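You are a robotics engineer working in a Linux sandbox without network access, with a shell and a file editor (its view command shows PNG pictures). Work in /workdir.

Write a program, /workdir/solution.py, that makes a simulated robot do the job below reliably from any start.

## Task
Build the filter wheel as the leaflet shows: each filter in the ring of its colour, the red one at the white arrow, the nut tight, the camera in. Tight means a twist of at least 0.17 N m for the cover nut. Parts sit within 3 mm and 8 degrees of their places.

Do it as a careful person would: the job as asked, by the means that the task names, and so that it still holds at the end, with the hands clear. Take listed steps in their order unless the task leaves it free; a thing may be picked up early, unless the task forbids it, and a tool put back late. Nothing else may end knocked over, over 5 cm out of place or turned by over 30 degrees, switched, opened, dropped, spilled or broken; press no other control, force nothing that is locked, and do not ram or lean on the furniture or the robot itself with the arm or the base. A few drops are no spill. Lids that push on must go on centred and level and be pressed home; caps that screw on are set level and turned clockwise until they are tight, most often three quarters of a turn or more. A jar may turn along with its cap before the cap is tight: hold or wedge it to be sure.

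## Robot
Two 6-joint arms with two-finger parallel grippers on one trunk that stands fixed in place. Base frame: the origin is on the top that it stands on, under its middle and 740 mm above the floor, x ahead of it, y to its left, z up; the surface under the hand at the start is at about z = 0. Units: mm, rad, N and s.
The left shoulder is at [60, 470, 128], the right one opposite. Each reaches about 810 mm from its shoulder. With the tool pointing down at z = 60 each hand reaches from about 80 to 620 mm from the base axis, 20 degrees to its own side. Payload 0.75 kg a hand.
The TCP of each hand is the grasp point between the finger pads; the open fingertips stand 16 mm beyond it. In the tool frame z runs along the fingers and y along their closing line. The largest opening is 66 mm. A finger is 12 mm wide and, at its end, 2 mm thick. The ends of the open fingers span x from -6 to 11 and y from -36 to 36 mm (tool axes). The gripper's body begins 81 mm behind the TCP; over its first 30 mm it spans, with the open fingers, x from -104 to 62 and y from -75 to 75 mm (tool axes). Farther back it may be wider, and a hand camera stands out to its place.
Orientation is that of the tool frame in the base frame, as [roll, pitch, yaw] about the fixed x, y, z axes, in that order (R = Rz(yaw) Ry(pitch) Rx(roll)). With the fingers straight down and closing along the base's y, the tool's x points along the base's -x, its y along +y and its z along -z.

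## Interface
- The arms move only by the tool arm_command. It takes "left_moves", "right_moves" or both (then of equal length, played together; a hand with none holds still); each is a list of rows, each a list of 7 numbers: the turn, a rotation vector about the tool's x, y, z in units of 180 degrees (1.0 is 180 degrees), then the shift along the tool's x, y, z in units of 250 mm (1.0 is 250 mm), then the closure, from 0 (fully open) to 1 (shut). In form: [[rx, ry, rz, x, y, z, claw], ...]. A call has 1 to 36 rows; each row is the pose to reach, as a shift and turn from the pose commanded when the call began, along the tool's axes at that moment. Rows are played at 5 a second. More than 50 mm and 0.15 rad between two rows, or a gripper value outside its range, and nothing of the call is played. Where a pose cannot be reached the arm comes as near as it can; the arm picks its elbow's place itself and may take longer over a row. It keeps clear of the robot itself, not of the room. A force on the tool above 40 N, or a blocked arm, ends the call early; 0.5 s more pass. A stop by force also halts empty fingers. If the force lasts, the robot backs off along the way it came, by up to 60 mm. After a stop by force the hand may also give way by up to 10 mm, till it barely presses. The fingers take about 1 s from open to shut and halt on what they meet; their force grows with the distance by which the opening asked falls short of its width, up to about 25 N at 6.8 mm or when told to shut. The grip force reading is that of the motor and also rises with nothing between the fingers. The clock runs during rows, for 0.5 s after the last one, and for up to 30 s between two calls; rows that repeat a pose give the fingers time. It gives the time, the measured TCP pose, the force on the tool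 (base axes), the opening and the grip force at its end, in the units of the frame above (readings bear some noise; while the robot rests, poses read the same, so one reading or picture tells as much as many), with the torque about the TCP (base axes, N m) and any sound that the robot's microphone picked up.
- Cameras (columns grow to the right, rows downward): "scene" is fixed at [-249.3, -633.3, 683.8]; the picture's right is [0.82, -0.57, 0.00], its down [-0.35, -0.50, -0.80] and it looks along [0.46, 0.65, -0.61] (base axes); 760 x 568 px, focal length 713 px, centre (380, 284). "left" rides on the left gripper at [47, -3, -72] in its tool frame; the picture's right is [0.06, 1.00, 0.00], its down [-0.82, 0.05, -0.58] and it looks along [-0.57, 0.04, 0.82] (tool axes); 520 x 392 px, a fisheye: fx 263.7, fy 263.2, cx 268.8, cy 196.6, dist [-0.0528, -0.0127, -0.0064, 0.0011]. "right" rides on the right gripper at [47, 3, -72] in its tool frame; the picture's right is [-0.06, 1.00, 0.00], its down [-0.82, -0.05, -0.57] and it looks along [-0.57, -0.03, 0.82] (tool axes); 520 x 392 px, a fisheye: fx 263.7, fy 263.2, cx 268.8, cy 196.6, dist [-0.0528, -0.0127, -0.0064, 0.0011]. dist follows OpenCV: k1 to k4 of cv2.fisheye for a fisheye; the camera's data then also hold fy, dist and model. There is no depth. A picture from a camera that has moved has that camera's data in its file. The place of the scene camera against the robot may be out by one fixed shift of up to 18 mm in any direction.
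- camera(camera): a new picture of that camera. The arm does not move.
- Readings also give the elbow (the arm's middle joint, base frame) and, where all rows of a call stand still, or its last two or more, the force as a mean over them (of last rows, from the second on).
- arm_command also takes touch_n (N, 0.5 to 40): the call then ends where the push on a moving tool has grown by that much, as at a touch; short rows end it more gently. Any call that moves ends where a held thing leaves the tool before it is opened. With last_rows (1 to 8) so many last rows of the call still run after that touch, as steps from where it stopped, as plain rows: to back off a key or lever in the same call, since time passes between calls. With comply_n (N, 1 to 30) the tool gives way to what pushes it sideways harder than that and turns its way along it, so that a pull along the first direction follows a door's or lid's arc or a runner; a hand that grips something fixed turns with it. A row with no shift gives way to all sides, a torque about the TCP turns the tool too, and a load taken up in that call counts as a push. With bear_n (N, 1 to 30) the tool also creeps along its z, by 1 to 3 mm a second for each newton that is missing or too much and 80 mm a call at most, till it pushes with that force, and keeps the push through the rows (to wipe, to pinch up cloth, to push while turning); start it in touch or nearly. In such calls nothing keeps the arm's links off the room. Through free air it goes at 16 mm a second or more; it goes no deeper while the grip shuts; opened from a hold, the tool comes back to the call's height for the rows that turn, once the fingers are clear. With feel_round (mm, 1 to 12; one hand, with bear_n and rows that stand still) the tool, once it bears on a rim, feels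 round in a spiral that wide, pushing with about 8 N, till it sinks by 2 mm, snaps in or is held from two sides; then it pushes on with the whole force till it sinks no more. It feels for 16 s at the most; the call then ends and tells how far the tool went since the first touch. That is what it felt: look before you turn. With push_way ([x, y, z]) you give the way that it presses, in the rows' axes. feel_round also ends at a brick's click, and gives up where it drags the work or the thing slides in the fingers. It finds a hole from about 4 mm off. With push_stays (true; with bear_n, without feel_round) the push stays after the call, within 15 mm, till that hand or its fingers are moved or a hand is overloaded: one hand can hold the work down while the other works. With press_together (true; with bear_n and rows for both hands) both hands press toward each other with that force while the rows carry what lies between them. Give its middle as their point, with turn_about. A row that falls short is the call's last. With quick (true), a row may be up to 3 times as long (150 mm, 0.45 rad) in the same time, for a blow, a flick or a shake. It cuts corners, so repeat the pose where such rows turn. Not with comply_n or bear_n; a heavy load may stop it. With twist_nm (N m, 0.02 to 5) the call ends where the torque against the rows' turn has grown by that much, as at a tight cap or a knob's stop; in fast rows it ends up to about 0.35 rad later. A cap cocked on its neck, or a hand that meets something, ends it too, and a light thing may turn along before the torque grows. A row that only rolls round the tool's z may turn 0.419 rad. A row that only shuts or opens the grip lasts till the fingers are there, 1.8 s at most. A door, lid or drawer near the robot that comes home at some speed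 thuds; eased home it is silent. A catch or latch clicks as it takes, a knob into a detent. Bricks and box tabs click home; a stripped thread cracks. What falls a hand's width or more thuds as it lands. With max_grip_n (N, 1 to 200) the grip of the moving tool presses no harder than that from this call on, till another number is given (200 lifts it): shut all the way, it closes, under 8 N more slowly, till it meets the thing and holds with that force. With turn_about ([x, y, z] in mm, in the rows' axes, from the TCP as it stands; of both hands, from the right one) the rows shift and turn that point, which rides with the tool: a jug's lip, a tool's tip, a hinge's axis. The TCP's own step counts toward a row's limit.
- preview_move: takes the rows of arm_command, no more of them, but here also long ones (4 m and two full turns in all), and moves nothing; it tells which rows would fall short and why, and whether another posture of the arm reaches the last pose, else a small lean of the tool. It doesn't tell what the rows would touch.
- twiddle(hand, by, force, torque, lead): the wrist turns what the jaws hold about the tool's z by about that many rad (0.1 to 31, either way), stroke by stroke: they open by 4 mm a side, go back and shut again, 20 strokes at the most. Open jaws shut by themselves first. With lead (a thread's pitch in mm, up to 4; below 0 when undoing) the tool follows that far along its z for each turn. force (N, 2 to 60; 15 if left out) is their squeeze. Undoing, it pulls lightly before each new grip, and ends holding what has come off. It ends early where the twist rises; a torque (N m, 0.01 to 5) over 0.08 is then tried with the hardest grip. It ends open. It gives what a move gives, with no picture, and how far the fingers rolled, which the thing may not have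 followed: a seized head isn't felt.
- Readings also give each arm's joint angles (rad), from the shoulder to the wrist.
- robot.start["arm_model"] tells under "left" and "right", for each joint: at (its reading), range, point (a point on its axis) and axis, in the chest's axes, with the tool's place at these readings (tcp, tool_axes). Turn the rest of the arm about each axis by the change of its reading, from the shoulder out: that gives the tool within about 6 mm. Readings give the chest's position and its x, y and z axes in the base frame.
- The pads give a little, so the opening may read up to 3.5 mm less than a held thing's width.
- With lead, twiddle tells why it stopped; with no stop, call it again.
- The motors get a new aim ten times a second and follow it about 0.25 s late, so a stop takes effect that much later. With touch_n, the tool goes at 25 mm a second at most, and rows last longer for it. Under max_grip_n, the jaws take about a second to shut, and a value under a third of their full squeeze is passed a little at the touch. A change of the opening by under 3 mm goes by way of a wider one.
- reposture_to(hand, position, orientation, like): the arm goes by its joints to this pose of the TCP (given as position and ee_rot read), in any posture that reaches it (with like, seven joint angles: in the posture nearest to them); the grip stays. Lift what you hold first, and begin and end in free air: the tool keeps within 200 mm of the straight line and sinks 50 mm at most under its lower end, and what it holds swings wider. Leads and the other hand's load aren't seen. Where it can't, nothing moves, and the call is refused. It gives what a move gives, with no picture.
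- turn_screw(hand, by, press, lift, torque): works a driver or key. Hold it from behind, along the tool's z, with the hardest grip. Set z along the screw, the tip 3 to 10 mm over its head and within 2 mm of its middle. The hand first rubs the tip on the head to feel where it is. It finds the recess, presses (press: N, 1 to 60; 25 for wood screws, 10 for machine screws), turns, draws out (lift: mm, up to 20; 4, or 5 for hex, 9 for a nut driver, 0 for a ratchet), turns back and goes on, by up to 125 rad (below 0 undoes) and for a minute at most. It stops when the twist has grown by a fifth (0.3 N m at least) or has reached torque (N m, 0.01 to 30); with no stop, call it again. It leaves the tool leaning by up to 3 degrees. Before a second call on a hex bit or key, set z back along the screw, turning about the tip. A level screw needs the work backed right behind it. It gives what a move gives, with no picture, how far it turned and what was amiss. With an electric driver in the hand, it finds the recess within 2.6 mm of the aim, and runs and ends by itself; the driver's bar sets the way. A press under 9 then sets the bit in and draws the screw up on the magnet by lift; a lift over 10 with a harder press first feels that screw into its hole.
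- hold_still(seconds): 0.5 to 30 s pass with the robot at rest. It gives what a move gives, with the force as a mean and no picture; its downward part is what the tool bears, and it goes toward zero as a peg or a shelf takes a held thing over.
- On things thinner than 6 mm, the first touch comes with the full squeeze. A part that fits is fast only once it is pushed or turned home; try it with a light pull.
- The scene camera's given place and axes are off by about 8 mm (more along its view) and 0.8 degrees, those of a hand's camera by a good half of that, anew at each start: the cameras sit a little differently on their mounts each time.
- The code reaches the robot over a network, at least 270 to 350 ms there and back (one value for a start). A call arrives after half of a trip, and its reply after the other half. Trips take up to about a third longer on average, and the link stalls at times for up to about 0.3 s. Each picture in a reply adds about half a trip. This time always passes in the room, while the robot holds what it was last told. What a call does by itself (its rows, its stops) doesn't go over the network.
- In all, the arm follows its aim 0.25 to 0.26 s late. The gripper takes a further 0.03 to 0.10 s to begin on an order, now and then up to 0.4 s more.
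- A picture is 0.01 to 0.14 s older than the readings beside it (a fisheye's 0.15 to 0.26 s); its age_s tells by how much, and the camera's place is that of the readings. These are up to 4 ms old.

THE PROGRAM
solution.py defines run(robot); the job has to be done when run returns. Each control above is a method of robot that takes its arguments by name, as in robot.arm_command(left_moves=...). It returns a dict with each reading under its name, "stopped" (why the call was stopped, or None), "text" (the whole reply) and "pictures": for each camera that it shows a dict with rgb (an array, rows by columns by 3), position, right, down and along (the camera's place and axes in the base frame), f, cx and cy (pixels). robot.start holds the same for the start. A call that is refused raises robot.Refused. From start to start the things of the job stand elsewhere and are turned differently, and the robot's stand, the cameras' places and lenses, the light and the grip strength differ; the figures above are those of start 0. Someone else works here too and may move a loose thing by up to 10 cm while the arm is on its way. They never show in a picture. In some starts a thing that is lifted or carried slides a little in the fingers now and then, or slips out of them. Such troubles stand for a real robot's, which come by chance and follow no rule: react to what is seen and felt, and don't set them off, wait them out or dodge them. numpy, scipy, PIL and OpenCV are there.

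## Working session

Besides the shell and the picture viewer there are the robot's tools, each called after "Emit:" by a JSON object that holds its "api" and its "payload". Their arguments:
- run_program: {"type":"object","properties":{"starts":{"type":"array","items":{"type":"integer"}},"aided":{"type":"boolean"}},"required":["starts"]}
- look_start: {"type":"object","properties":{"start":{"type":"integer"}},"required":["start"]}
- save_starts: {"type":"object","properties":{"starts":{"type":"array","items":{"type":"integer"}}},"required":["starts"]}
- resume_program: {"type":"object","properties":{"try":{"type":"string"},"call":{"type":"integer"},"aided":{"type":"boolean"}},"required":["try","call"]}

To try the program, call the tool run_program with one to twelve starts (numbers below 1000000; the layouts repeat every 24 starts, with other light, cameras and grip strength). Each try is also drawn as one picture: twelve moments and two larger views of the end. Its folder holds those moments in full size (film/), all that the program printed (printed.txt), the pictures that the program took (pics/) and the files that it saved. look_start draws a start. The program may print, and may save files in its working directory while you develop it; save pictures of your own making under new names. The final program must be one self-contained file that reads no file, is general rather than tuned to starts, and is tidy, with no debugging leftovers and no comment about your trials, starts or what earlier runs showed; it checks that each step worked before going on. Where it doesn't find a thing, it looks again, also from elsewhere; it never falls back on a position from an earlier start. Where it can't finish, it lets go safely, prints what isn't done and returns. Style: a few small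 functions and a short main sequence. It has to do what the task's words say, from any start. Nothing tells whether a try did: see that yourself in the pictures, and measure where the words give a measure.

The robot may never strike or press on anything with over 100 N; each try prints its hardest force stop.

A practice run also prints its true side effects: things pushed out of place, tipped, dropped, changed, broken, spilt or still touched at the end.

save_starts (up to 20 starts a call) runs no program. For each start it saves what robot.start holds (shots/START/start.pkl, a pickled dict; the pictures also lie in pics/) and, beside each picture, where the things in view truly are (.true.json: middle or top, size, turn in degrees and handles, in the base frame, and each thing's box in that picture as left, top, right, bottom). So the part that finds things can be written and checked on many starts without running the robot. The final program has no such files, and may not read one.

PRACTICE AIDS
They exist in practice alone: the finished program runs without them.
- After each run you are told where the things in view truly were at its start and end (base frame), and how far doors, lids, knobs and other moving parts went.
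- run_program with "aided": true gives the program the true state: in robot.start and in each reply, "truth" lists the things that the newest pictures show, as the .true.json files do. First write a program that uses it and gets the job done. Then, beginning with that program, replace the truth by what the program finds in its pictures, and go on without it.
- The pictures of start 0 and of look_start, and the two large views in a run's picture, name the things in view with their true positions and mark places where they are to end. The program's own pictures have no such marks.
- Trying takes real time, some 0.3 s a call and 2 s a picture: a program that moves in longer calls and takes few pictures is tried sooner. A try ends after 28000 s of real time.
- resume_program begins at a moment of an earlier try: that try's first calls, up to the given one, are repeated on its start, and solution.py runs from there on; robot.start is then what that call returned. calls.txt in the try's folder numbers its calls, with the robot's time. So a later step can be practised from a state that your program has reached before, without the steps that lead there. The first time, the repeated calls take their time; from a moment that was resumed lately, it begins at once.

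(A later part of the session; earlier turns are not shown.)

```bash
cd /workdir && ls && cat src/10_head.py && cat src/20_view.py && cat src/30_shapes.py
```

```text
base0.py
base1.py
cal.pkl
dev.py
dv.py
exp1.py
exp2.py
exp3.py
exp4.py
g1.py
g10.py
g2.py
g3.py
g4.py
g5.py
g6.py
g7.py
g8.py
g9.py
kin.py
mont.py
pics
runs
shots
solution.py
src
start0
tab.py
tab.txt
tab2.py
v
"""Builds the filter wheel: disc, five filters, cover, nut, camera. Lengths in mm, angles in rad."""
import itertools

import cv2
import numpy as np
from scipy.ndimage import map_coordinates
from scipy.spatial.transform import Rotation

X, Y, Z = np.eye(3)
DOWN = np.diag([-1.0, 1.0, -1.0])


class Trouble(Exception):
    """A step did not work."""


# ---------------------------------------------------------------- geometry

def turn(vector):
    return cv2.Rodrigues(np.asarray(vector, float))[0]


def turn_vector(matrix):
    return Rotation.from_matrix(matrix[:3, :3]).as_rotvec()


def frame(position=(0, 0, 0), axes=np.eye(3)):
    pose = np.eye(4)
    pose[:3, :3], pose[:3, 3] = axes, position
    return pose


def inverse(pose):
    return frame(-pose[:3, :3].T @ pose[:3, 3], pose[:3, :3].T)


def carry(pose, points):
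    return np.asarray(points, float) @ pose[:3, :3].T + pose[:3, 3]


def nudge(pose, change):
    """The pose shifted by change[:3] and turned about its origin by change[3:], in base axes."""
    return frame(pose[:3, 3] + change[:3], turn(change[3:]) @ pose[:3, :3])


def gap(pose, other):
    """The change that takes other to pose."""
    return np.r_[pose[:3, 3] - other[:3, 3], turn_vector(pose[:3, :3] @ other[:3, :3].T)]


def shifted(pose, shift):
    return frame(pose[:3, 3] + shift, pose[:3, :3])


def unit(vector):
    return vector / (np.linalg.norm(vector, axis=-1, keepdims=True) + 1e-12)


def wrap(angle):
    return (angle + np.pi) % (2 * np.pi) - np.pi


def heading(vector):
    return np.arctan2(vector[1], vector[0])


def tilt(pose):
    return np.arccos(np.clip(pose[2, 2], -1, 1))


def swing(source, target):
    """The shortest turn from one direction to another."""
    axis = np.cross(source, target)
    return turn(unit(axis) * np.arctan2(np.linalg.norm(axis), source @ target))


def levelled(pose):
    return frame(pose[:3, 3], swing(pose[:3, 2], Z) @ pose[:3, :3])


# ---------------------------------------------------------------- pictures

# A colour is (log red/green, log green/blue); a contrast adds log brightness and is inside less outside.
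WOOD = np.array([0.19, 0.37])
COLOURS = {"red": (0.93, 0.28), "yellow": (0.19, 1.9), "green": (-0.68, 0.62), "blue": (-0.33, -0.5),
           "purple": (0.37, -0.55), "orange": (0.68, 1.0), "brass": (0.25, 1.05)}
DARKER, LIGHTER = np.array([0, 0, -1.0]), np.array([0, 0, 1.0])
GREY_ON_WOOD, BLACK_ON_WOOD = np.r_[-WOOD, 0], np.r_[-WOOD, -0.3]


def contrast(colour, behind=(0, 0)):
    return np.r_[np.subtract(COLOURS[colour], behind), 0]


def sample(image, pixels):
    rows = [pixels[..., 1], pixels[..., 0]]
    if image.ndim == 2:
        return map_coordinates(image, rows, order=1)
    return np.stack([map_coordinates(image[..., k], rows, order=1) for k in range(image.shape[2])], -1)


class View:
    """A fisheye picture with the camera's pose and its colours balanced on the wood."""

    def __init__(self, picture, pose):
        self.pose, self.lens = pose, picture["dist"]
        self.focal = np.array([picture["f"], picture["fy"]])
        self.centre = np.array([picture["cx"], picture["cy"]])
        self.rgb = picture["rgb"].astype(np.float32)
        red, green, blue = np.moveaxis(np.log(cv2.GaussianBlur(self.rgb, (0, 0), 0.7) + 8), -1, 0)
        self.tone = np.dstack([red - green, green - blue, np.maximum(np.maximum(red, green), blue)])
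        wood = (abs(self.tone[..., 0] - 0.25) < 0.2) & (abs(self.tone[..., 1] - 0.47) < 0.28) & (self.tone[..., 2] > 4.3)
        self.tone -= (np.median(self.tone[wood], 0) - np.r_[WOOD, 0]) if wood.mean() > 0.03 else np.array([0, 0, 5])
        rows, columns = np.indices(red.shape)
        self.clear = np.hypot(columns - red.shape[1] / 2, rows - red.shape[0] / 2) < red.shape[1] / 2 - 8
        self.clear[:3] = self.clear[-3:] = False

    def bend(self, angle):
        return 1 + sum(k * angle ** (2 * n + 2) for n, k in enumerate(self.lens))

    def project(self, points):
        local = carry(inverse(self.pose), points)
        side = np.hypot(local[..., 0], local[..., 1]) + 1e-9
        angle = np.minimum(np.arctan2(side, local[..., 2]), 1.4)
        return local[..., :2] * (angle * self.bend(angle) / side)[..., None] * self.focal + self.centre

    def rays(self, pixels):
        flat = (np.asarray(pixels, float) - self.centre) / self.focal
        angle = side = np.linalg.norm(flat, axis=-1, keepdims=True) + 1e-9
        for _ in range(8):
            angle = side / self.bend(np.minimum(angle, 1.3))
        return np.concatenate([flat * np.sin(angle) / side, np.cos(angle)], -1) @ self.pose[:3, :3].T

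    def at_height(self, pixels, height):
        rays = self.rays(pixels)
        return self.pose[:3, 3] + rays * (height - self.pose[2, 3]) / np.minimum(rays[..., 2:], -1e-3)

    def hide(self, points, margin=5):
        """Leaves out the part of the picture that the hull of these points covers."""
        mask = np.zeros(self.clear.shape, np.uint8)
        hull = cv2.convexHull(np.int32(self.project(points).round()))
        cv2.fillConvexPoly(mask, hull, 1)
        cv2.polylines(mask, [hull], True, 1, 2 * margin + 1)
        self.clear &= mask == 0

    def shows(self, pixels):
        return sample(self.clear.astype(np.float32), pixels) > 0.9

    def share(self, colour):
        """How much each pixel looks like the colour, from 0 to 1."""
        origin = WOOD if colour in ("yellow", "orange", "brass") else np.zeros(2)
        way = np.array(COLOURS[colour]) - origin
        chroma = self.tone[..., :2] - origin
        along, across = chroma @ way / (way @ way), abs(chroma @ [way[1], -way[0]]) / (way @ way)
        return (np.clip(along / 0.2 - 1.6, 0, 1) * np.clip((0.5 - across / (abs(along) + 0.1)) / 0.15, 0, 1)
                * (self.tone[..., 2] > -1.5) * self.clear).astype(np.float32)

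    def from_above(self, image, height, step):
        """The image spread out over the table; index (i, j) lies at MAP_CORNER + step * (i, j)."""
        grid = np.mgrid[0:MAP_SIZE[0]:step, 0:MAP_SIZE[1]:step].transpose(1, 2, 0) + MAP_CORNER
        pixels = self.project(np.dstack([grid, np.full(grid.shape[:2], height)])).astype(np.float32)
        return cv2.remap(image.astype(np.float32), pixels, None, cv2.INTER_LINEAR)


MAP_CORNER, MAP_SIZE = np.array([-80, -620]), (700, 1300)


# ---------------------------------------------------------------- outlines and their fit
# An outline is rows of: point, tangent, outward direction, contrast.

def edge(points, tangents, outward, colour):
    return np.hstack([np.broadcast_to(part, points.shape) for part in (points, tangents, outward, colour)])


def circle(centre, radius, colour, middle=0.0, half=np.pi):
    count = max(4, int(half * (4 + radius / 7)))
    angles = middle + half * (2 * (np.arange(count) + 0.5) / count - 1)
    outward = np.c_[np.cos(angles), np.sin(angles), np.zeros(count)]
    return edge(np.add(centre, radius * outward), np.cross(Z, outward), outward, colour)


def line(start, end, outward, colour, count=6):
    points = np.linspace(start, end, count + 2)[1:-1]
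    return edge(points, unit(np.subtract(end, start)), outward, colour)


def facing(centre, radius, eye):
    """Middle and half width of the arc of an upright cylinder that faces the eye."""
    way = eye[:2] - centre[:2]
    return heading(way), np.arccos(min(1.0, radius / (np.linalg.norm(way) + 1e-9)))


def flanks(centre, radius, low, high, eye, colour, count=6):
    middle, half = facing(np.array(centre), radius, eye)
    ways = [turn(Z * (middle + side * half))[:, 0] for side in (1, -1)]
    return np.vstack([line(centre + radius * way + low * Z, centre + radius * way + high * Z, way, colour, count)
                      for way in ways])[:2 * count * (half > 0.5)]


def drum(radius, low, high, eye, colour):
    """The silhouette of a cylinder about the z axis."""
    middle, half = facing(np.zeros(3), radius, eye)
    parts = [flanks(np.zeros(3), radius, low, high, eye, colour, max(3, int((high - low) / 4)))]
    for height, sign in ((high, 1), (low, -1)):
        beyond = sign * (eye[2] - height) > 0
        rim = circle(height * Z, radius, colour, middle + np.pi * beyond, np.pi - half if beyond else half)
        rim[:, 6:9] = rim[:, 6:9] * abs(eye[2] - height) / np.linalg.norm(eye) * 0.01 + rim[:, 6:9] * (half < 0.3) \
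            + sign * Z * (half >= 0.3)
        parts.append(rim[:len(rim) * (beyond or half > 0.3)])
    return np.vstack(parts)


def find_edges(view, pose, outline, reach):
    """Looks across each outline point for its edge. Gives the points seen, their edges, normals and strengths."""
    points = carry(pose, outline[:, :3])
    pixels = view.project(points)
    keep = view.shows(pixels)
    outline, points, pixels = outline[keep], points[keep], pixels[keep]
    along = unit(view.project(points + 0.1 * outline[:, 3:6] @ pose[:3, :3].T) - pixels)
    normals = np.c_[along[:, 1], -along[:, 0]]
    outward = view.project(points + 0.1 * outline[:, 6:9] @ pose[:3, :3].T) - pixels
    normals *= np.where((normals * outward).sum(1) < 0, -1, 1)[:, None]
    steps = np.arange(-reach - 1.5, reach + 1.6, 0.5)
    across = pixels[:, None] + steps[:, None] * normals[:, None]
    tones = (sample(view.tone, across) * unit(outline[:, None, 9:])).sum(-1)
    drop, steps = tones[:, :-4] - tones[:, 4:], steps[2:-2]
    rgb = sample(view.rgb, across)
    sharp = np.linalg.norm(rgb[:, 1:-3] - rgb[:, 3:-1], axis=-1)
    best = 1 + np.argmax((np.sqrt(np.maximum(drop, 0)) * np.exp(-0.5 * (steps / reach) ** 2))[:, 1:-1], 1)
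    near = abs(np.arange(len(steps)) - best[:, None]) <= 2
    peak, rows = 1 + np.argmax((sharp * near)[:, 1:-1], 1), np.arange(len(best))
    before, top, after = sharp[rows, peak - 1], sharp[rows, peak], sharp[rows, peak + 1]
    offset = steps[peak] + 0.5 * np.clip(0.5 * (after - before) / np.maximum(2 * top - before - after, 1e-3), -1, 1)
    return outline[:, :3], pixels + offset[:, None] * normals, normals, drop[rows, best]


class Fit:
    """The pose of an outline in a view, drawn towards a guess of the given spread (mm, mm, mm, rad, rad, rad)."""

    def __init__(self, view, shape, guess, spread, reaches=(9, 6, 4, 3, 2, 2), start=None):
        self.pose, prior = guess if start is None else start, np.diag(1 / np.square(spread))
        for reach in reaches:
            outline = shape(carry(inverse(self.pose), view.pose[:3, 3]))
            points, edges, normals, strengths = find_edges(view, self.pose, outline, reach)
            trust = np.clip(strengths / 0.06 - 0.3, 0, 1)
            for _ in range(3):
                misses = [((view.project(carry(nudge(self.pose, change), points)) - edges) * normals).sum(1)
                          for change in np.vstack([np.zeros(6), 1e-4 * np.eye(6)])]
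                miss, slopes = misses[0], (np.array(misses[1:]) - misses[0]) / 1e-4
                self.certainty = slopes * (trust / (1 + (miss / (0.22 * reach)) ** 2) / (0.5 * reach) ** 2)
                pull = self.certainty @ miss + prior @ gap(self.pose, guess)
                self.certainty = self.certainty @ slopes.T
                self.pose = nudge(self.pose, -np.linalg.solve(self.certainty + prior, pull))
        self.seen = len(points) / len(outline)
        self.score = float((trust * np.exp(-(miss / 1.0) ** 2)).sum() / max(len(points), 0.35 * len(outline)))


# ---------------------------------------------------------------- the parts
# Each part's frame has its origin in the middle of its underside. The white arrow, the red ring and the port lie along -x.

FILTERS = ("red", "yellow", "green", "blue", "purple")
RINGS = {colour: turn(Z * k * 2 * np.pi / 5) @ [-42, 0, 6] for k, colour in enumerate(FILTERS)}
PORT = np.array([-42, 0, 29.5])


def disc_shape(eye):
    parts = [circle(6 * Z, 63, GREY_ON_WOOD), circle(21 * Z, 4.15, DARKER)]
    for colour, centre in RINGS.items():
        parts += [circle(centre, 20.3, contrast(colour)), circle(centre, 14.35, -contrast(colour, WOOD / 2))]
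    return np.vstack(parts)


def housing_shape(eye):
    middle, half = facing(np.zeros(3), 72, eye)
    arrow = np.array([[-73.4, 0, 16.8], [-88.5, 8.6, 16.8], [-88.5, -8.6, 16.8]])
    rim = np.vstack([circle(16.2 * Z, 72, BLACK_ON_WOOD, middle + np.pi, np.pi - half),
                     circle(0 * Z, 72, BLACK_ON_WOOD, middle, half)[:99 * (half > 0.3)]])
    return np.vstack([rim[abs(rim[:, 1]) > 16], circle([-42, 0, 9.3], 14, contrast("blue")),
                      flanks(np.zeros(3), 3.95, 15, 38, eye, LIGHTER), flanks(np.zeros(3), 3.1, 45, 57, eye, LIGHTER)]
                     + [line(arrow[k], arrow[k - 1], arrow.mean(0) - arrow[k - 2], LIGHTER, 5) for k in range(3)])


def cover_shape(eye):
    middle, half = facing(np.zeros(3), 72, eye)
    rim = np.vstack([circle(17.3 * Z, 72, GREY_ON_WOOD, middle + np.pi, np.pi - half),
                     circle(0 * Z, 72, GREY_ON_WOOD, middle, half)[:99 * (half > 0.3)]])
    return np.vstack([rim[rim[:, 0] < 71], circle(31 * Z, 4.3, DARKER), circle(PORT, 19.5, LIGHTER),
                      circle(PORT, 16.25, DARKER), circle([81, 0, 17.3], 9.7, GREY_ON_WOOD, 0, 2.2),
                      circle([81, 0, 17.3], 3.3, -GREY_ON_WOOD)])
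```

```bash
cd /workdir && cat dev.py kin.py base1.py exp4.py g10.py; cat tab2.py; python3 tab2.py
```

```text
import glob,pickle,json,sys,time
for f in sorted(glob.glob('/workdir/src/[1-8]*.py')): exec(compile(open(f).read(),f,'exec'))
np.set_printoptions(suppress=True,precision=2,linewidth=180)
def campose(p):
    return frame(p['position'],Rotation.from_matrix(np.array([p['right'],p['down'],p['along']]).T).as_matrix())
def draw(view,items,sc=2,box=None,txt=''):
    im=(255*(view.rgb[...,::-1]/255.)**0.8).astype(np.uint8); im[~view.clear]=im[~view.clear]//2+40
    im=cv2.resize(im,None,fx=sc,fy=sc,interpolation=cv2.INTER_CUBIC); U=[]
    for shape,pose in items:
        u=view.project(carry(pose,shape(carry(inverse(pose),view.pose[:3,3]))[:,:3])); U.append(u)
        for a in u: cv2.circle(im,(int((a[0]+.5)*sc*16),int((a[1]+.5)*sc*16)),12,(255,0,255),-1,cv2.LINE_AA,4)
    if np.isscalar(box):
        c=np.clip(np.median(np.vstack(U),0),[box,box],[520-box,392-box]); box=[c[0]-box,c[1]-box,c[0]+box,c[1]+box]
    if box is not None: box=[int(b*sc) for b in box]; im=im[box[1]:box[3],box[0]:box[2]]
    im=np.ascontiguousarray(im[::-1,::-1]); cv2.putText(im,txt,(2,12),0,0.42,(0,255,255),1); return im
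def grid(ims,cols,fn='v/a.png'):
    h=max(i.shape[0] for i in ims); w=max(i.shape[1] for i in ims); rows=(len(ims)+cols-1)//cols
    M=np.zeros((rows*h,cols*w,3),np.uint8)
    for k,i in enumerate(ims):
        r,c=divmod(k,cols); M[r*h:r*h+i.shape[0],c*w:c*w+i.shape[1]]=i
    cv2.imwrite(fn,M)
class Kin:
    def __init__(s,start,side):
        m=start['arm_model'][side]; k=[0,1,3,4,5,6]
        s.at,s.range=np.array(m['at'])[k],np.array(m['range'])[k]
        s.point=np.array(m['point'])[k]+[0,0,128.]; s.axis=np.array(m['axis'])[k]; s.axis/=np.linalg.norm(s.axis,axis=1)[:,None]
        s.tcp=np.array(m['tcp'])+[0,0,128.]; s.R=Rot.from_matrix(np.array(m['tool_axes']).T).as_matrix()
    def fk(s,q):
        R,t,A,P=np.eye(3),np.zeros(3),[],[]
        for a,p,d in zip(s.axis,s.point,q-s.at):
            A.append(R@a); P.append(R@p+t); r=Rot.from_rotvec(a*d).as_matrix(); t=t+R@(p-r@p); R=R@r
        p=R@s.tcp+t; A=np.array(A)
        return p,R@s.R,np.vstack([np.cross(A,p-np.array(P)).T,A.T])
    def ik(s,p,R,q):
        for _ in range(30):
            p0,R0,J=s.fk(q); e=np.r_[p-p0,Rot.from_matrix(R@R0.T).as_rotvec()]
            d=np.linalg.solve(J,e); q=q+d/max(1,abs(d).max()/0.3)
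            if abs(d).max()<1e-6: break
        return q
import numpy as np, time, pickle
from scipy.spatial.transform import Rotation as Rot
DOWN=np.diag([-1.,1.,-1.])
def rz(a): return Rot.from_euler('z',a).as_matrix()
def ry(a): return Rot.from_euler('y',a).as_matrix()
def rx(a): return Rot.from_euler('x',a).as_matrix()
LOG=[]; M=[]
class Kin:
    def __init__(s,start,side):
        m=start['arm_model'][side]; k=[0,1,3,4,5,6]
        s.at,s.range=np.array(m['at'])[k],np.array(m['range'])[k]
        s.point=np.array(m['point'])[k]+[0,0,128.]; s.axis=np.array(m['axis'])[k]; s.axis/=np.linalg.norm(s.axis,axis=1)[:,None]
        s.tcp=np.array(m['tcp'])+[0,0,128.]; s.R=Rot.from_matrix(np.array(m['tool_axes']).T).as_matrix()
    def fk(s,q):
        R,t,A,P=np.eye(3),np.zeros(3),[],[]
        for a,p,d in zip(s.axis,s.point,q-s.at):
            A.append(R@a); P.append(R@p+t); r=Rot.from_rotvec(a*d).as_matrix(); t=t+R@(p-r@p); R=R@r
        p=R@s.tcp+t; A=np.array(A)
        return p,R@s.R,np.vstack([np.cross(A,p-np.array(P)).T,A.T])
    def ik(s,p,R,q):
        for _ in range(30):
            p0,R0,J=s.fk(q); e=np.r_[p-p0,Rot.from_matrix(R@R0.T).as_rotvec()]
            d=np.linalg.solve(J,e); q=q+d/max(1,abs(d).max()/0.3)
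            if abs(d).max()<1e-6: break
        return q
class Arm(Kin):
    def __init__(s,robot,side):
        Kin.__init__(s,robot.start,side)
        s.robot,s.side=robot,side; s.sg=1 if side=='left' else -1
        s.take(robot.start); s.aim=s.q.copy(); s.claw=0.
    def take(s,r):
        s.r=r
        s.p=np.array(r[s.side+'_position'],float); s.Rm=Rot.from_euler('xyz',r[s.side+'_ee_rot']).as_matrix()
        s.q=s.ik(s.p,s.Rm,np.array(r[s.side+'_joint angles'])[[0,1,3,4,5,6]])
        s.f=np.array(r[s.side+'_force']); s.open=r[s.side+'_opening']
    def solve(s,p,R):
        w=p-200*R[:,2]-[60,470*s.sg,128]; az=np.arctan2(w[1],w[0])
        yaw=np.arctan2(-R[0,1],R[1,1]); q6=(yaw-az+np.pi)%(2*np.pi)-np.pi
        return s.ik(p,R,np.array([-az*s.sg,0.2,1.6,0,1.3,-q6*-s.sg]))
    def play(s,poses,**kw):
        p0,R0,_=s.fk(s.aim)
        rows=[[*(Rot.from_matrix(R0.T@R).as_rotvec()/np.pi),*(R0.T@(p-p0)/250),s.claw] for p,R in poses]
        r=s.robot.arm_command(**{s.side+'_moves':rows},**kw); s.take(r)
        ex=[l for l in r['text'].split('\n') if not l.startswith(('left_','right_','chest','clock','left joints','right joints'))]
        if ex: print(s.side,ex)
        return r
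    def goq(s,q,hold=1,step=40,turn=0.13,tag='',**kw):
        p0,p1=s.fk(s.aim)[0],s.fk(q)[0]
        n=int(np.ceil(max(np.linalg.norm(p1-p0)/step,np.linalg.norm(q-s.aim)/turn*1.1,1e-6)))
        if n+hold>36:
            s.goq((q+s.aim)/2,0,step,turn); return s.goq(q,hold,step,turn,tag,**kw)
        r=s.play([(p0+(p1-p0)*k/n,s.fk(s.aim+(q-s.aim)*k/n)[1]) for k in list(range(1,n+1))+[n]*hold],**kw)
        s.aim=q.copy(); M.append((s.side,tag,s.aim,s.q,{k:v for k,v in r.items() if k not in('pictures','truth')})); return r
    def go(s,p,R,**kw): return s.goq(s.solve(np.array(p,float),R),**kw)
    def sync(s,p,R):
        r=s.robot.reposture_to(hand=s.side,position=list(map(float,p)),orientation=list(Rot.from_matrix(R).as_euler('xyz'))); s.take(r); s.aim=s.ik(np.array(p,float),R,s.q)
        print('sync',r['clock'],(s.p-p).round(1),(s.q-s.aim).round(3))
    def shot(s,cam=None):
        r=s.robot.camera(camera=cam or s.side); r['read']=s.r; r['q']=s.q; r['aim']=s.aim; LOG.append(r)
        return r
def run(robot):
    L,R=Arm(robot,'left'),Arm(robot,'right')
    T={t['name']:np.array(t['centre']) for t in robot.start['truth']}
    rng=np.random.default_rng(1)
    def tour(A,c,n):
        sh=np.array([60,470*A.sg,128]); az=np.arctan2(c[1]-sh[1],c[0]-sh[0])
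        for i in range(n):
            while 1:
                a=az+rng.uniform(-2.2,2.2); z=rng.uniform(85,190); back=rng.uniform(-10,z*0.9)
                p=np.r_[c[:2],z]-rz(a)@[back,rng.uniform(-25,25),0]
                Rm=rz(a)@ry(rng.uniform(-0.3,0.3))@rx(rng.uniform(-.15,.15))@DOWN
                w=p-200*Rm[:,2]; d=np.linalg.norm(w-sh)
                if d<580 and p[0]<340 and np.hypot(*(w-sh)[:2])>170 and p[0]>150: break
            A.go(p,Rm,hold=2,tag='tour'); A.shot()
    R.sync([250,-420,240],DOWN); L.sync([280,250,200],DOWN)
    tour(L,T['filter disc'],20)
    p0=np.r_[T['wheel housing'][:2],110]; R0=rz(-1.0)@DOWN
    L.go(p0+[0,100,40],R0); L.go(p0,R0); q0=L.aim
    for d in [2,4,6,8,10,12,14,16,18,20,18,16,14,12,10,8,6,4,2,0,-2,-4,-6,-8,-10,-12,-14,-16,-18,-20,-10,0]: L.goq(q0+d*1e-3,hold=0,tag='fine')
    for k in range(8):
        L.goq(q0+rng.choice([-1,1],6)*0.03,hold=0,tag='away')
        amps=[[20,-16,13,-10,8,-6,4,-2,0],[16,16,-13,-13,10,10,-7,-7,4,4,0]][k%2]
        L.play([L.fk(q0+a*1e-3)[:2] for a in amps]); L.aim=q0; M.append(('left','dither',q0,L.q,None))
    L.go([260,200,200],DOWN)
    for A in (L,):
        A.go([250,380,90],DOWN)
        for c in [0,0.3,0.5,0.7,1,0]:
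            A.claw=c; A.goq(A.aim,hold=5,tag='claw'); A.shot(); print(c,A.open,A.r['left_grip_force'])
    L.go([250,420,260],DOWN)
    tour(R,T['wheel cover'],20)
    pickle.dump((robot.start,LOG,M),open('log.pkl','wb'))
from dev import *
from scipy.optimize import least_squares
Rot=Rotation; exec(open('kin.py').read())
D=pickle.load(open('cal.pkl','rb'))
for (s,side),rows in D.items():
    st=pickle.load(open(f'shots/{s}/start.pkl','rb')); K=Kin(st,side)
    F=lambda q:frame(*K.fk(q)[:2])
    rows=[r for r in rows if r[4]>0.6]
    def grav(q):
        p,R,J=K.fk(q); g=np.zeros(6)
        w=p-130*R[:,2]; Jw=J[:3]+np.cross(J[3:].T,w-p).T
        return -Jw[2]/np.array([1,400,300,100,100,100])
    G=[grav(r[0]) for r in rows]
    def res(x,mode,raw=False):
        out=[]
        for (q,aim,cam,camt,sc,C,op,true),g in zip(rows,G):
            d=x[:6]+(x[12:18]*g if 'g' in mode else 0)+(x[18:24]*np.tanh((aim-q-[0,-.016,-.008,0,0,0])/0.003) if 'b' in mode else 0)
            mount=inverse(F(q))@cam
            c=F(q+d)@nudge(mount,x[6:12])
            if 'w' in mode: c=frame(x[24:27],turn(x[27:30]))@c
            e=gap(c@inverse(cam)@op,true)
            if raw: out.append(np.r_[e[:3],np.degrees(e[3:])]); continue
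            W=np.linalg.cholesky(np.linalg.inv(np.linalg.inv(C)*0.5+np.diag(np.square([.3,.3,.3,.002,.002,.002])))).T
            out+=list(W@e)
        if raw: return np.array(out)
        return np.r_[out,x/np.r_[[.05]*6,[5]*3,[.01]*3,[.05]*6,[.02]*6,[2]*3,[.003]*3]]
    print(s,side,len(rows),'raw mean',res(np.zeros(30),'',1).mean(0),'sd',res(np.zeros(30),'',1).std(0))
    for mode in('','g','gb','gbw'):
        r=least_squares(res,np.zeros(30),args=(mode,),loss='soft_l1',x_scale='jac'); x=r.x
        print('  %3s'%mode,'%4d'%r.cost,'sd',res(x,mode,1).std(0),'q',(x[:6]*1e3).round(),'m',x[6:9].round(1),(x[9:12]*1e3).round(),'g',(x[12:18]*1e3).round() if 'g' in mode else '','b',(x[18:24]*1e3).round(1) if 'b' in mode else '')
import json,pickle,glob
A={}
for s in range(24):
    T={}
    for c in ['scene','left','right']:
        for t in json.load(open(f'shots/{s}/pics/000_{c}.true.json'))['things']:
            T.setdefault(t['name'],t)
    A[s]=T
def f(t): 
    if t is None: return '   none'
    return '%3d,%4d,%2d y%4d t%2d'%(*t['centre'],t['yaw'],t['tilt'])
for names in [['wheel housing','filter disc','wheel cover','planet camera','cover nut','filter wheel leaflet'],[c+' filter' for c in ['red','yellow','green','blue','purple']]]:
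    print(names)
    for s in A: print('%2d'%s,' | '.join(f(A[s].get(n)) for n in names))
print({n for s in A for n in A[s]})
['wheel housing', 'filter disc', 'wheel cover', 'planet camera', 'cover nut', 'filter wheel leaflet']
 0 265, -40,39 y -90 t 0 | 285, 128,20 y -40 t 0 |  77,-185,16 y-175 t 0 | 321,-373,39 y  65 t 0 | 209,-367,17 y-139 t 0 | 504, -57,133 y -95 t 0
 1 264,  60,39 y -90 t 0 | 309, 227,20 y-109 t 0 | 225,-123,25 y -77 t 0 | 359,-259,39 y 106 t 0 | 189,-295,17 y -43 t 0 | 506,  68,133 y -89 t 0
 2 265, -40,39 y -90 t 0 | 285, 128,20 y -40 t 0 | 269,-218,25 y -90 t 0 | 323,-377,39 y  89 t 0 | 186,-368,17 y 167 t 0 | 501, -90,133 y -90 t 0
 3 265, -40,39 y -90 t 0 | 285, 128,20 y -40 t 0 | 147,-231,23 y-120 t 5 | 317,-385,39 y  52 t 0 | 191,-388,17 y  88 t 0 | 492, -49,133 y -89 t 0
 4 264, -40,39 y -90 t 0 | 285, 127,20 y -40 t 0 | 269,-218,25 y -90 t 0 | 486,-368,30 y -22 t 0 | 226,-371,17 y -76 t 0 | 497, -90,133 y -89 t 0
 5 264,  60,39 y -90 t 0 | 285, 227,20 y -40 t 0 | 234,-123,25 y  85 t 0 | 275,-357,21 y  13 t79 | 115,-316, 8 y 138 t 0 | 509, 115,133 y -91 t 0
 6 264,  10,39 y -90 t 0 | 285, 178,20 y -40 t 0 | 148,-216,23 y -51 t 5 | 302,-341,39 y -14 t 0 | 224,-382, 8 y 112 t 0 | 506,   8,133 y -93 t 0
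 7 265, -40,39 y -90 t 0 | 285, 127,20 y -40 t 0 | 123,-235,21 y   8 t 5 | 416,-423,19 y  43 t90 | 205,-414,13 y   1 t90 | 504, -33,133 y -95 t 0
 8 264,  60,39 y -90 t 0 | 285, 227,20 y -40 t 0 | 163,-213,25 y  83 t 0 | 424,-237,30 y 158 t 0 | 151,-329, 8 y  84 t 0 | 502,  49,133 y -88 t 0
 9 264,  10,39 y -90 t 0 | 217, 188,20 y   5 t 0 | 269,-168,25 y -90 t 0 | 293,-380,30 y 168 t 0 | 227,-333,17 y-148 t 0 | 509,  19,133 y -89 t 0
10 264,  10,39 y -90 t 0 | 285, 178,20 y -40 t 0 | 269,-168,25 y -90 t 0 | 317,-317,39 y 158 t 0 | 187,-326,17 y 139 t 0 | 507, -37,133 y -89 t 0
11 264,  60,39 y -90 t 0 | 285, 228,20 y -40 t 0 | 164,-136,25 y 104 t 0 | 428,-285,30 y 148 t 0 | 113,-337, 8 y 115 t 0 | 501,   8,133 y -92 t 0
12 264,  10,39 y -90 t 0 | 285, 178,20 y -40 t 0 | 192,-164,25 y-178 t 0 | 293,-331,39 y-115 t 0 | 219,-364,12 y   3 t90 | 494,  12,133 y -89 t 0
13 264,  60,39 y -90 t 0 | 285, 227,20 y -40 t 0 | 221,-131,25 y  -7 t 0 | 321,-276,39 y   5 t 0 | 233,-247,17 y   0 t 0 | 503,  51,133 y -94 t 0
14 265, -40,39 y -90 t 0 | 285, 128,20 y -40 t 0 | 148,-271,23 y  60 t 7 | 328,-359,39 y -91 t 0 | 223,-412, 8 y 135 t 0 | 499,-124,133 y -88 t 0
15 265, -40,39 y -90 t 0 | 285, 128,20 y -40 t 0 | 269,-218,25 y -90 t 0 | 418,-281,19 y  93 t90 | 225,-348,17 y 164 t 0 | 488, -36,133 y -90 t 0
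16 264, -40,39 y -90 t 0 | 285, 127,20 y -40 t 0 | 229,-223,25 y -77 t 0 | 303,-456,21 y 168 t82 | 231,-368,17 y  15 t 0 | 506, -96,133 y -90 t 0
17 265, -40,39 y -90 t 0 | 285, 128,20 y -40 t 0 | 188,-229,25 y-180 t 0 | 397,-279,30 y-180 t 0 | 210,-345,17 y -90 t 0 | 492, -22,133 y -90 t 0
18 264, -40,39 y -90 t 0 | 285, 127,20 y -40 t 0 | 129,-250,22 y 176 t 5 | 290,-394,39 y  -7 t 0 | 198,-399,17 y -60 t 0 | 503, -46,133 y -89 t 0
19 265, -40,39 y -90 t 0 | 285, 128,20 y -40 t 0 | 269,-218,25 y -90 t 0 | 395,-352,30 y 162 t 0 | 213,-375,17 y -62 t 0 | 488, -62,133 y -90 t 0
20    none | 285, 227,20 y -40 t 0 | 269,-118,25 y -90 t 0 | 262,-349,20 y-171 t83 | 182,-268,17 y -87 t 0 |    none
21 264,  10,39 y -90 t 0 | 285, 177,20 y -40 t 0 | 269,-168,25 y -90 t 0 | 309,-393,19 y-177 t87 | 194,-339,17 y 143 t 0 | 508, -10,133 y -91 t 0
22 265, -40,39 y -90 t 0 | 285, 128,20 y -40 t 0 | 269,-218,25 y -90 t 0 | 334,-337,39 y  20 t 0 | 203,-375,17 y 145 t 0 | 496, -58,133 y -90 t 0
23 264, -40,39 y -90 t 0 | 285, 127,20 y -40 t 0 |  99,-202,20 y  87 t 4 | 331,-327,39 y-138 t 0 | 183,-329,17 y-153 t 0 | 501,-161,133 y -88 t 0
['red filter', 'yellow filter', 'green filter', 'blue filter', 'purple filter']
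 0 123, 262, 6 y 177 t 0 | 119, 167, 6 y  88 t 0 | 360, 268,15 y-133 t 0 | 253, 238,15 y -90 t 0 | 247, 302,15 y-180 t 0
 1 217, 505, 6 y 161 t 0 |  89, 208, 6 y -97 t 0 | 313, 391,15 y-120 t 0 | 253, 338,15 y -90 t 0 | 258, 425,13 y-172 t39
 2 188, 295,15 y  35 t 0 | 193, 195,15 y -90 t 0 | 320, 240,15 y -90 t 0 | 253, 238,15 y -90 t 0 | 292, 391, 6 y-156 t 0
 3 188, 318,15 y  12 t 0 | 112,  49, 6 y-123 t 0 | 320, 240,15 y -90 t 0 | 253, 238,15 y -90 t 0 | 292, 393, 6 y  46 t 0
 4 186, 275,15 y-169 t 0 | 193, 195,15 y -90 t 0 | 438, 284, 6 y-111 t 0 | 253, 238,15 y -90 t 0 | 176, 366, 6 y  32 t 0
 5 184, 425,13 y-147 t39 | 154, 251,11 y -90 t23 | 331, 359,15 y -93 t 0 | 253, 338,15 y -90 t 0 | 329, 431,11 y  85 t24
 6 181, 368,15 y 127 t 0 | 111, 280, 6 y -53 t 0 | 320, 290,15 y -90 t 0 | 253, 288,15 y -90 t 0 | 189, 438, 6 y  59 t 0
 7 140, 365, 6 y  89 t 0 |  91, 165, 6 y -31 t 0 | 370, 249,13 y -20 t36 | 256, 257,15 y -73 t 0 | 314, 369, 6 y 162 t 0
 8 250, 461, 6 y-179 t 0 | 193, 295,15 y -90 t 0 | 302, 351,15 y 101 t 0 | 253, 338,15 y -90 t 0 | 434, 399, 6 y -46 t 0
 9 158, 320,12 y -35 t31 |  93, 150, 6 y   7 t 0 | 320, 290,15 y -90 t 0 | 253, 288,15 y -90 t 0 | 278, 466, 6 y  53 t 0
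10 208, 411, 6 y  38 t 0 |  94, 211, 6 y-134 t 0 | 320, 290,15 y -90 t 0 | 253, 288,15 y -90 t 0 | 432, 355, 6 y -15 t 0
11 214, 410,15 y 178 t 0 | 193, 295,15 y -90 t 0 | 442, 348, 6 y  42 t 0 | 253, 338,15 y -90 t 0 | 247, 522, 6 y  47 t 0
12 190, 377,12 y -54 t32 | 193, 245,15 y -90 t 0 | 487, 281, 6 y -52 t 0 | 253, 288,15 y -90 t 0 | 307, 349,15 y  83 t 0
13 198, 427,12 y-140 t31 |  11, 288, 6 y 178 t 0 | 320, 340,15 y -90 t 0 | 253, 338,15 y -90 t 0 | 308, 408,15 y  56 t 0
14 192, 303,15 y 160 t 0 |  99, 168, 6 y  26 t 0 | 315, 274,15 y-168 t 0 | 253, 274,15 y 106 t 0 | 155, 366, 6 y-123 t 0
15 269, 400, 6 y -73 t 0 | 193, 195,15 y -90 t 0 | 308, 271,15 y -21 t 0 | 253, 238,15 y -90 t 0 | 440, 223, 6 y-171 t 0
16 218, 307,15 y-121 t 0 | 193, 195,15 y -90 t 0 | 475, 198, 6 y -42 t 0 | 264, 252,15 y -69 t 0 | 465, 273, 6 y  75 t 0
17 222, 312,15 y 135 t 0 | 154, 212,11 y-141 t24 | 419, 258, 6 y -32 t 0 | 253, 238,15 y -90 t 0 | 319, 309,15 y  54 t 0
18 203, 285,15 y -90 t 0 | 193, 195,15 y -90 t 0 | 410, 290, 6 y -64 t 0 | 253, 238,15 y -90 t 0 | 260, 333,11 y 114 t21
19 116, 235, 6 y 153 t 0 |  71, 145, 6 y -96 t 0 | 320, 240,15 y -90 t 0 | 253, 238,15 y -90 t 0 | 217, 296,15 y 159 t 0
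20 262, 511, 6 y -60 t 0 |  57, 273, 6 y-136 t 0 | 320, 340,15 y -90 t 0 | 253, 338,15 y -90 t 0 | 263, 395,15 y  54 t 0
21 219, 379,12 y  35 t27 | 156, 252,11 y  69 t26 | 320, 290,15 y -90 t 0 | 253, 288,15 y -90 t 0 | 420, 440, 6 y  41 t 0
22 188, 308,15 y-135 t 0 |  96,  23, 6 y   8 t 0 | 320, 240,15 y -90 t 0 | 253, 238,15 y -90 t 0 | 249, 367, 6 y -63 t 0
23 167, 325,13 y  10 t37 | 107, 171, 6 y 117 t 0 | 320, 240,15 y -90 t 0 | 253, 238,15 y -90 t 0 | 239, 325,13 y 130 t37
{'green filter', 'filter wheel board', 'filter disc', 'wheel cover', 'purple filter', 'planet camera', 'red lead', 'green plug', 'red plug', 'cover nut', 'red filter', 'blue filter', 'filter wheel leaflet', 'yellow lead', 'wheel housing', 'yellow plug', 'yellow filter'}
```

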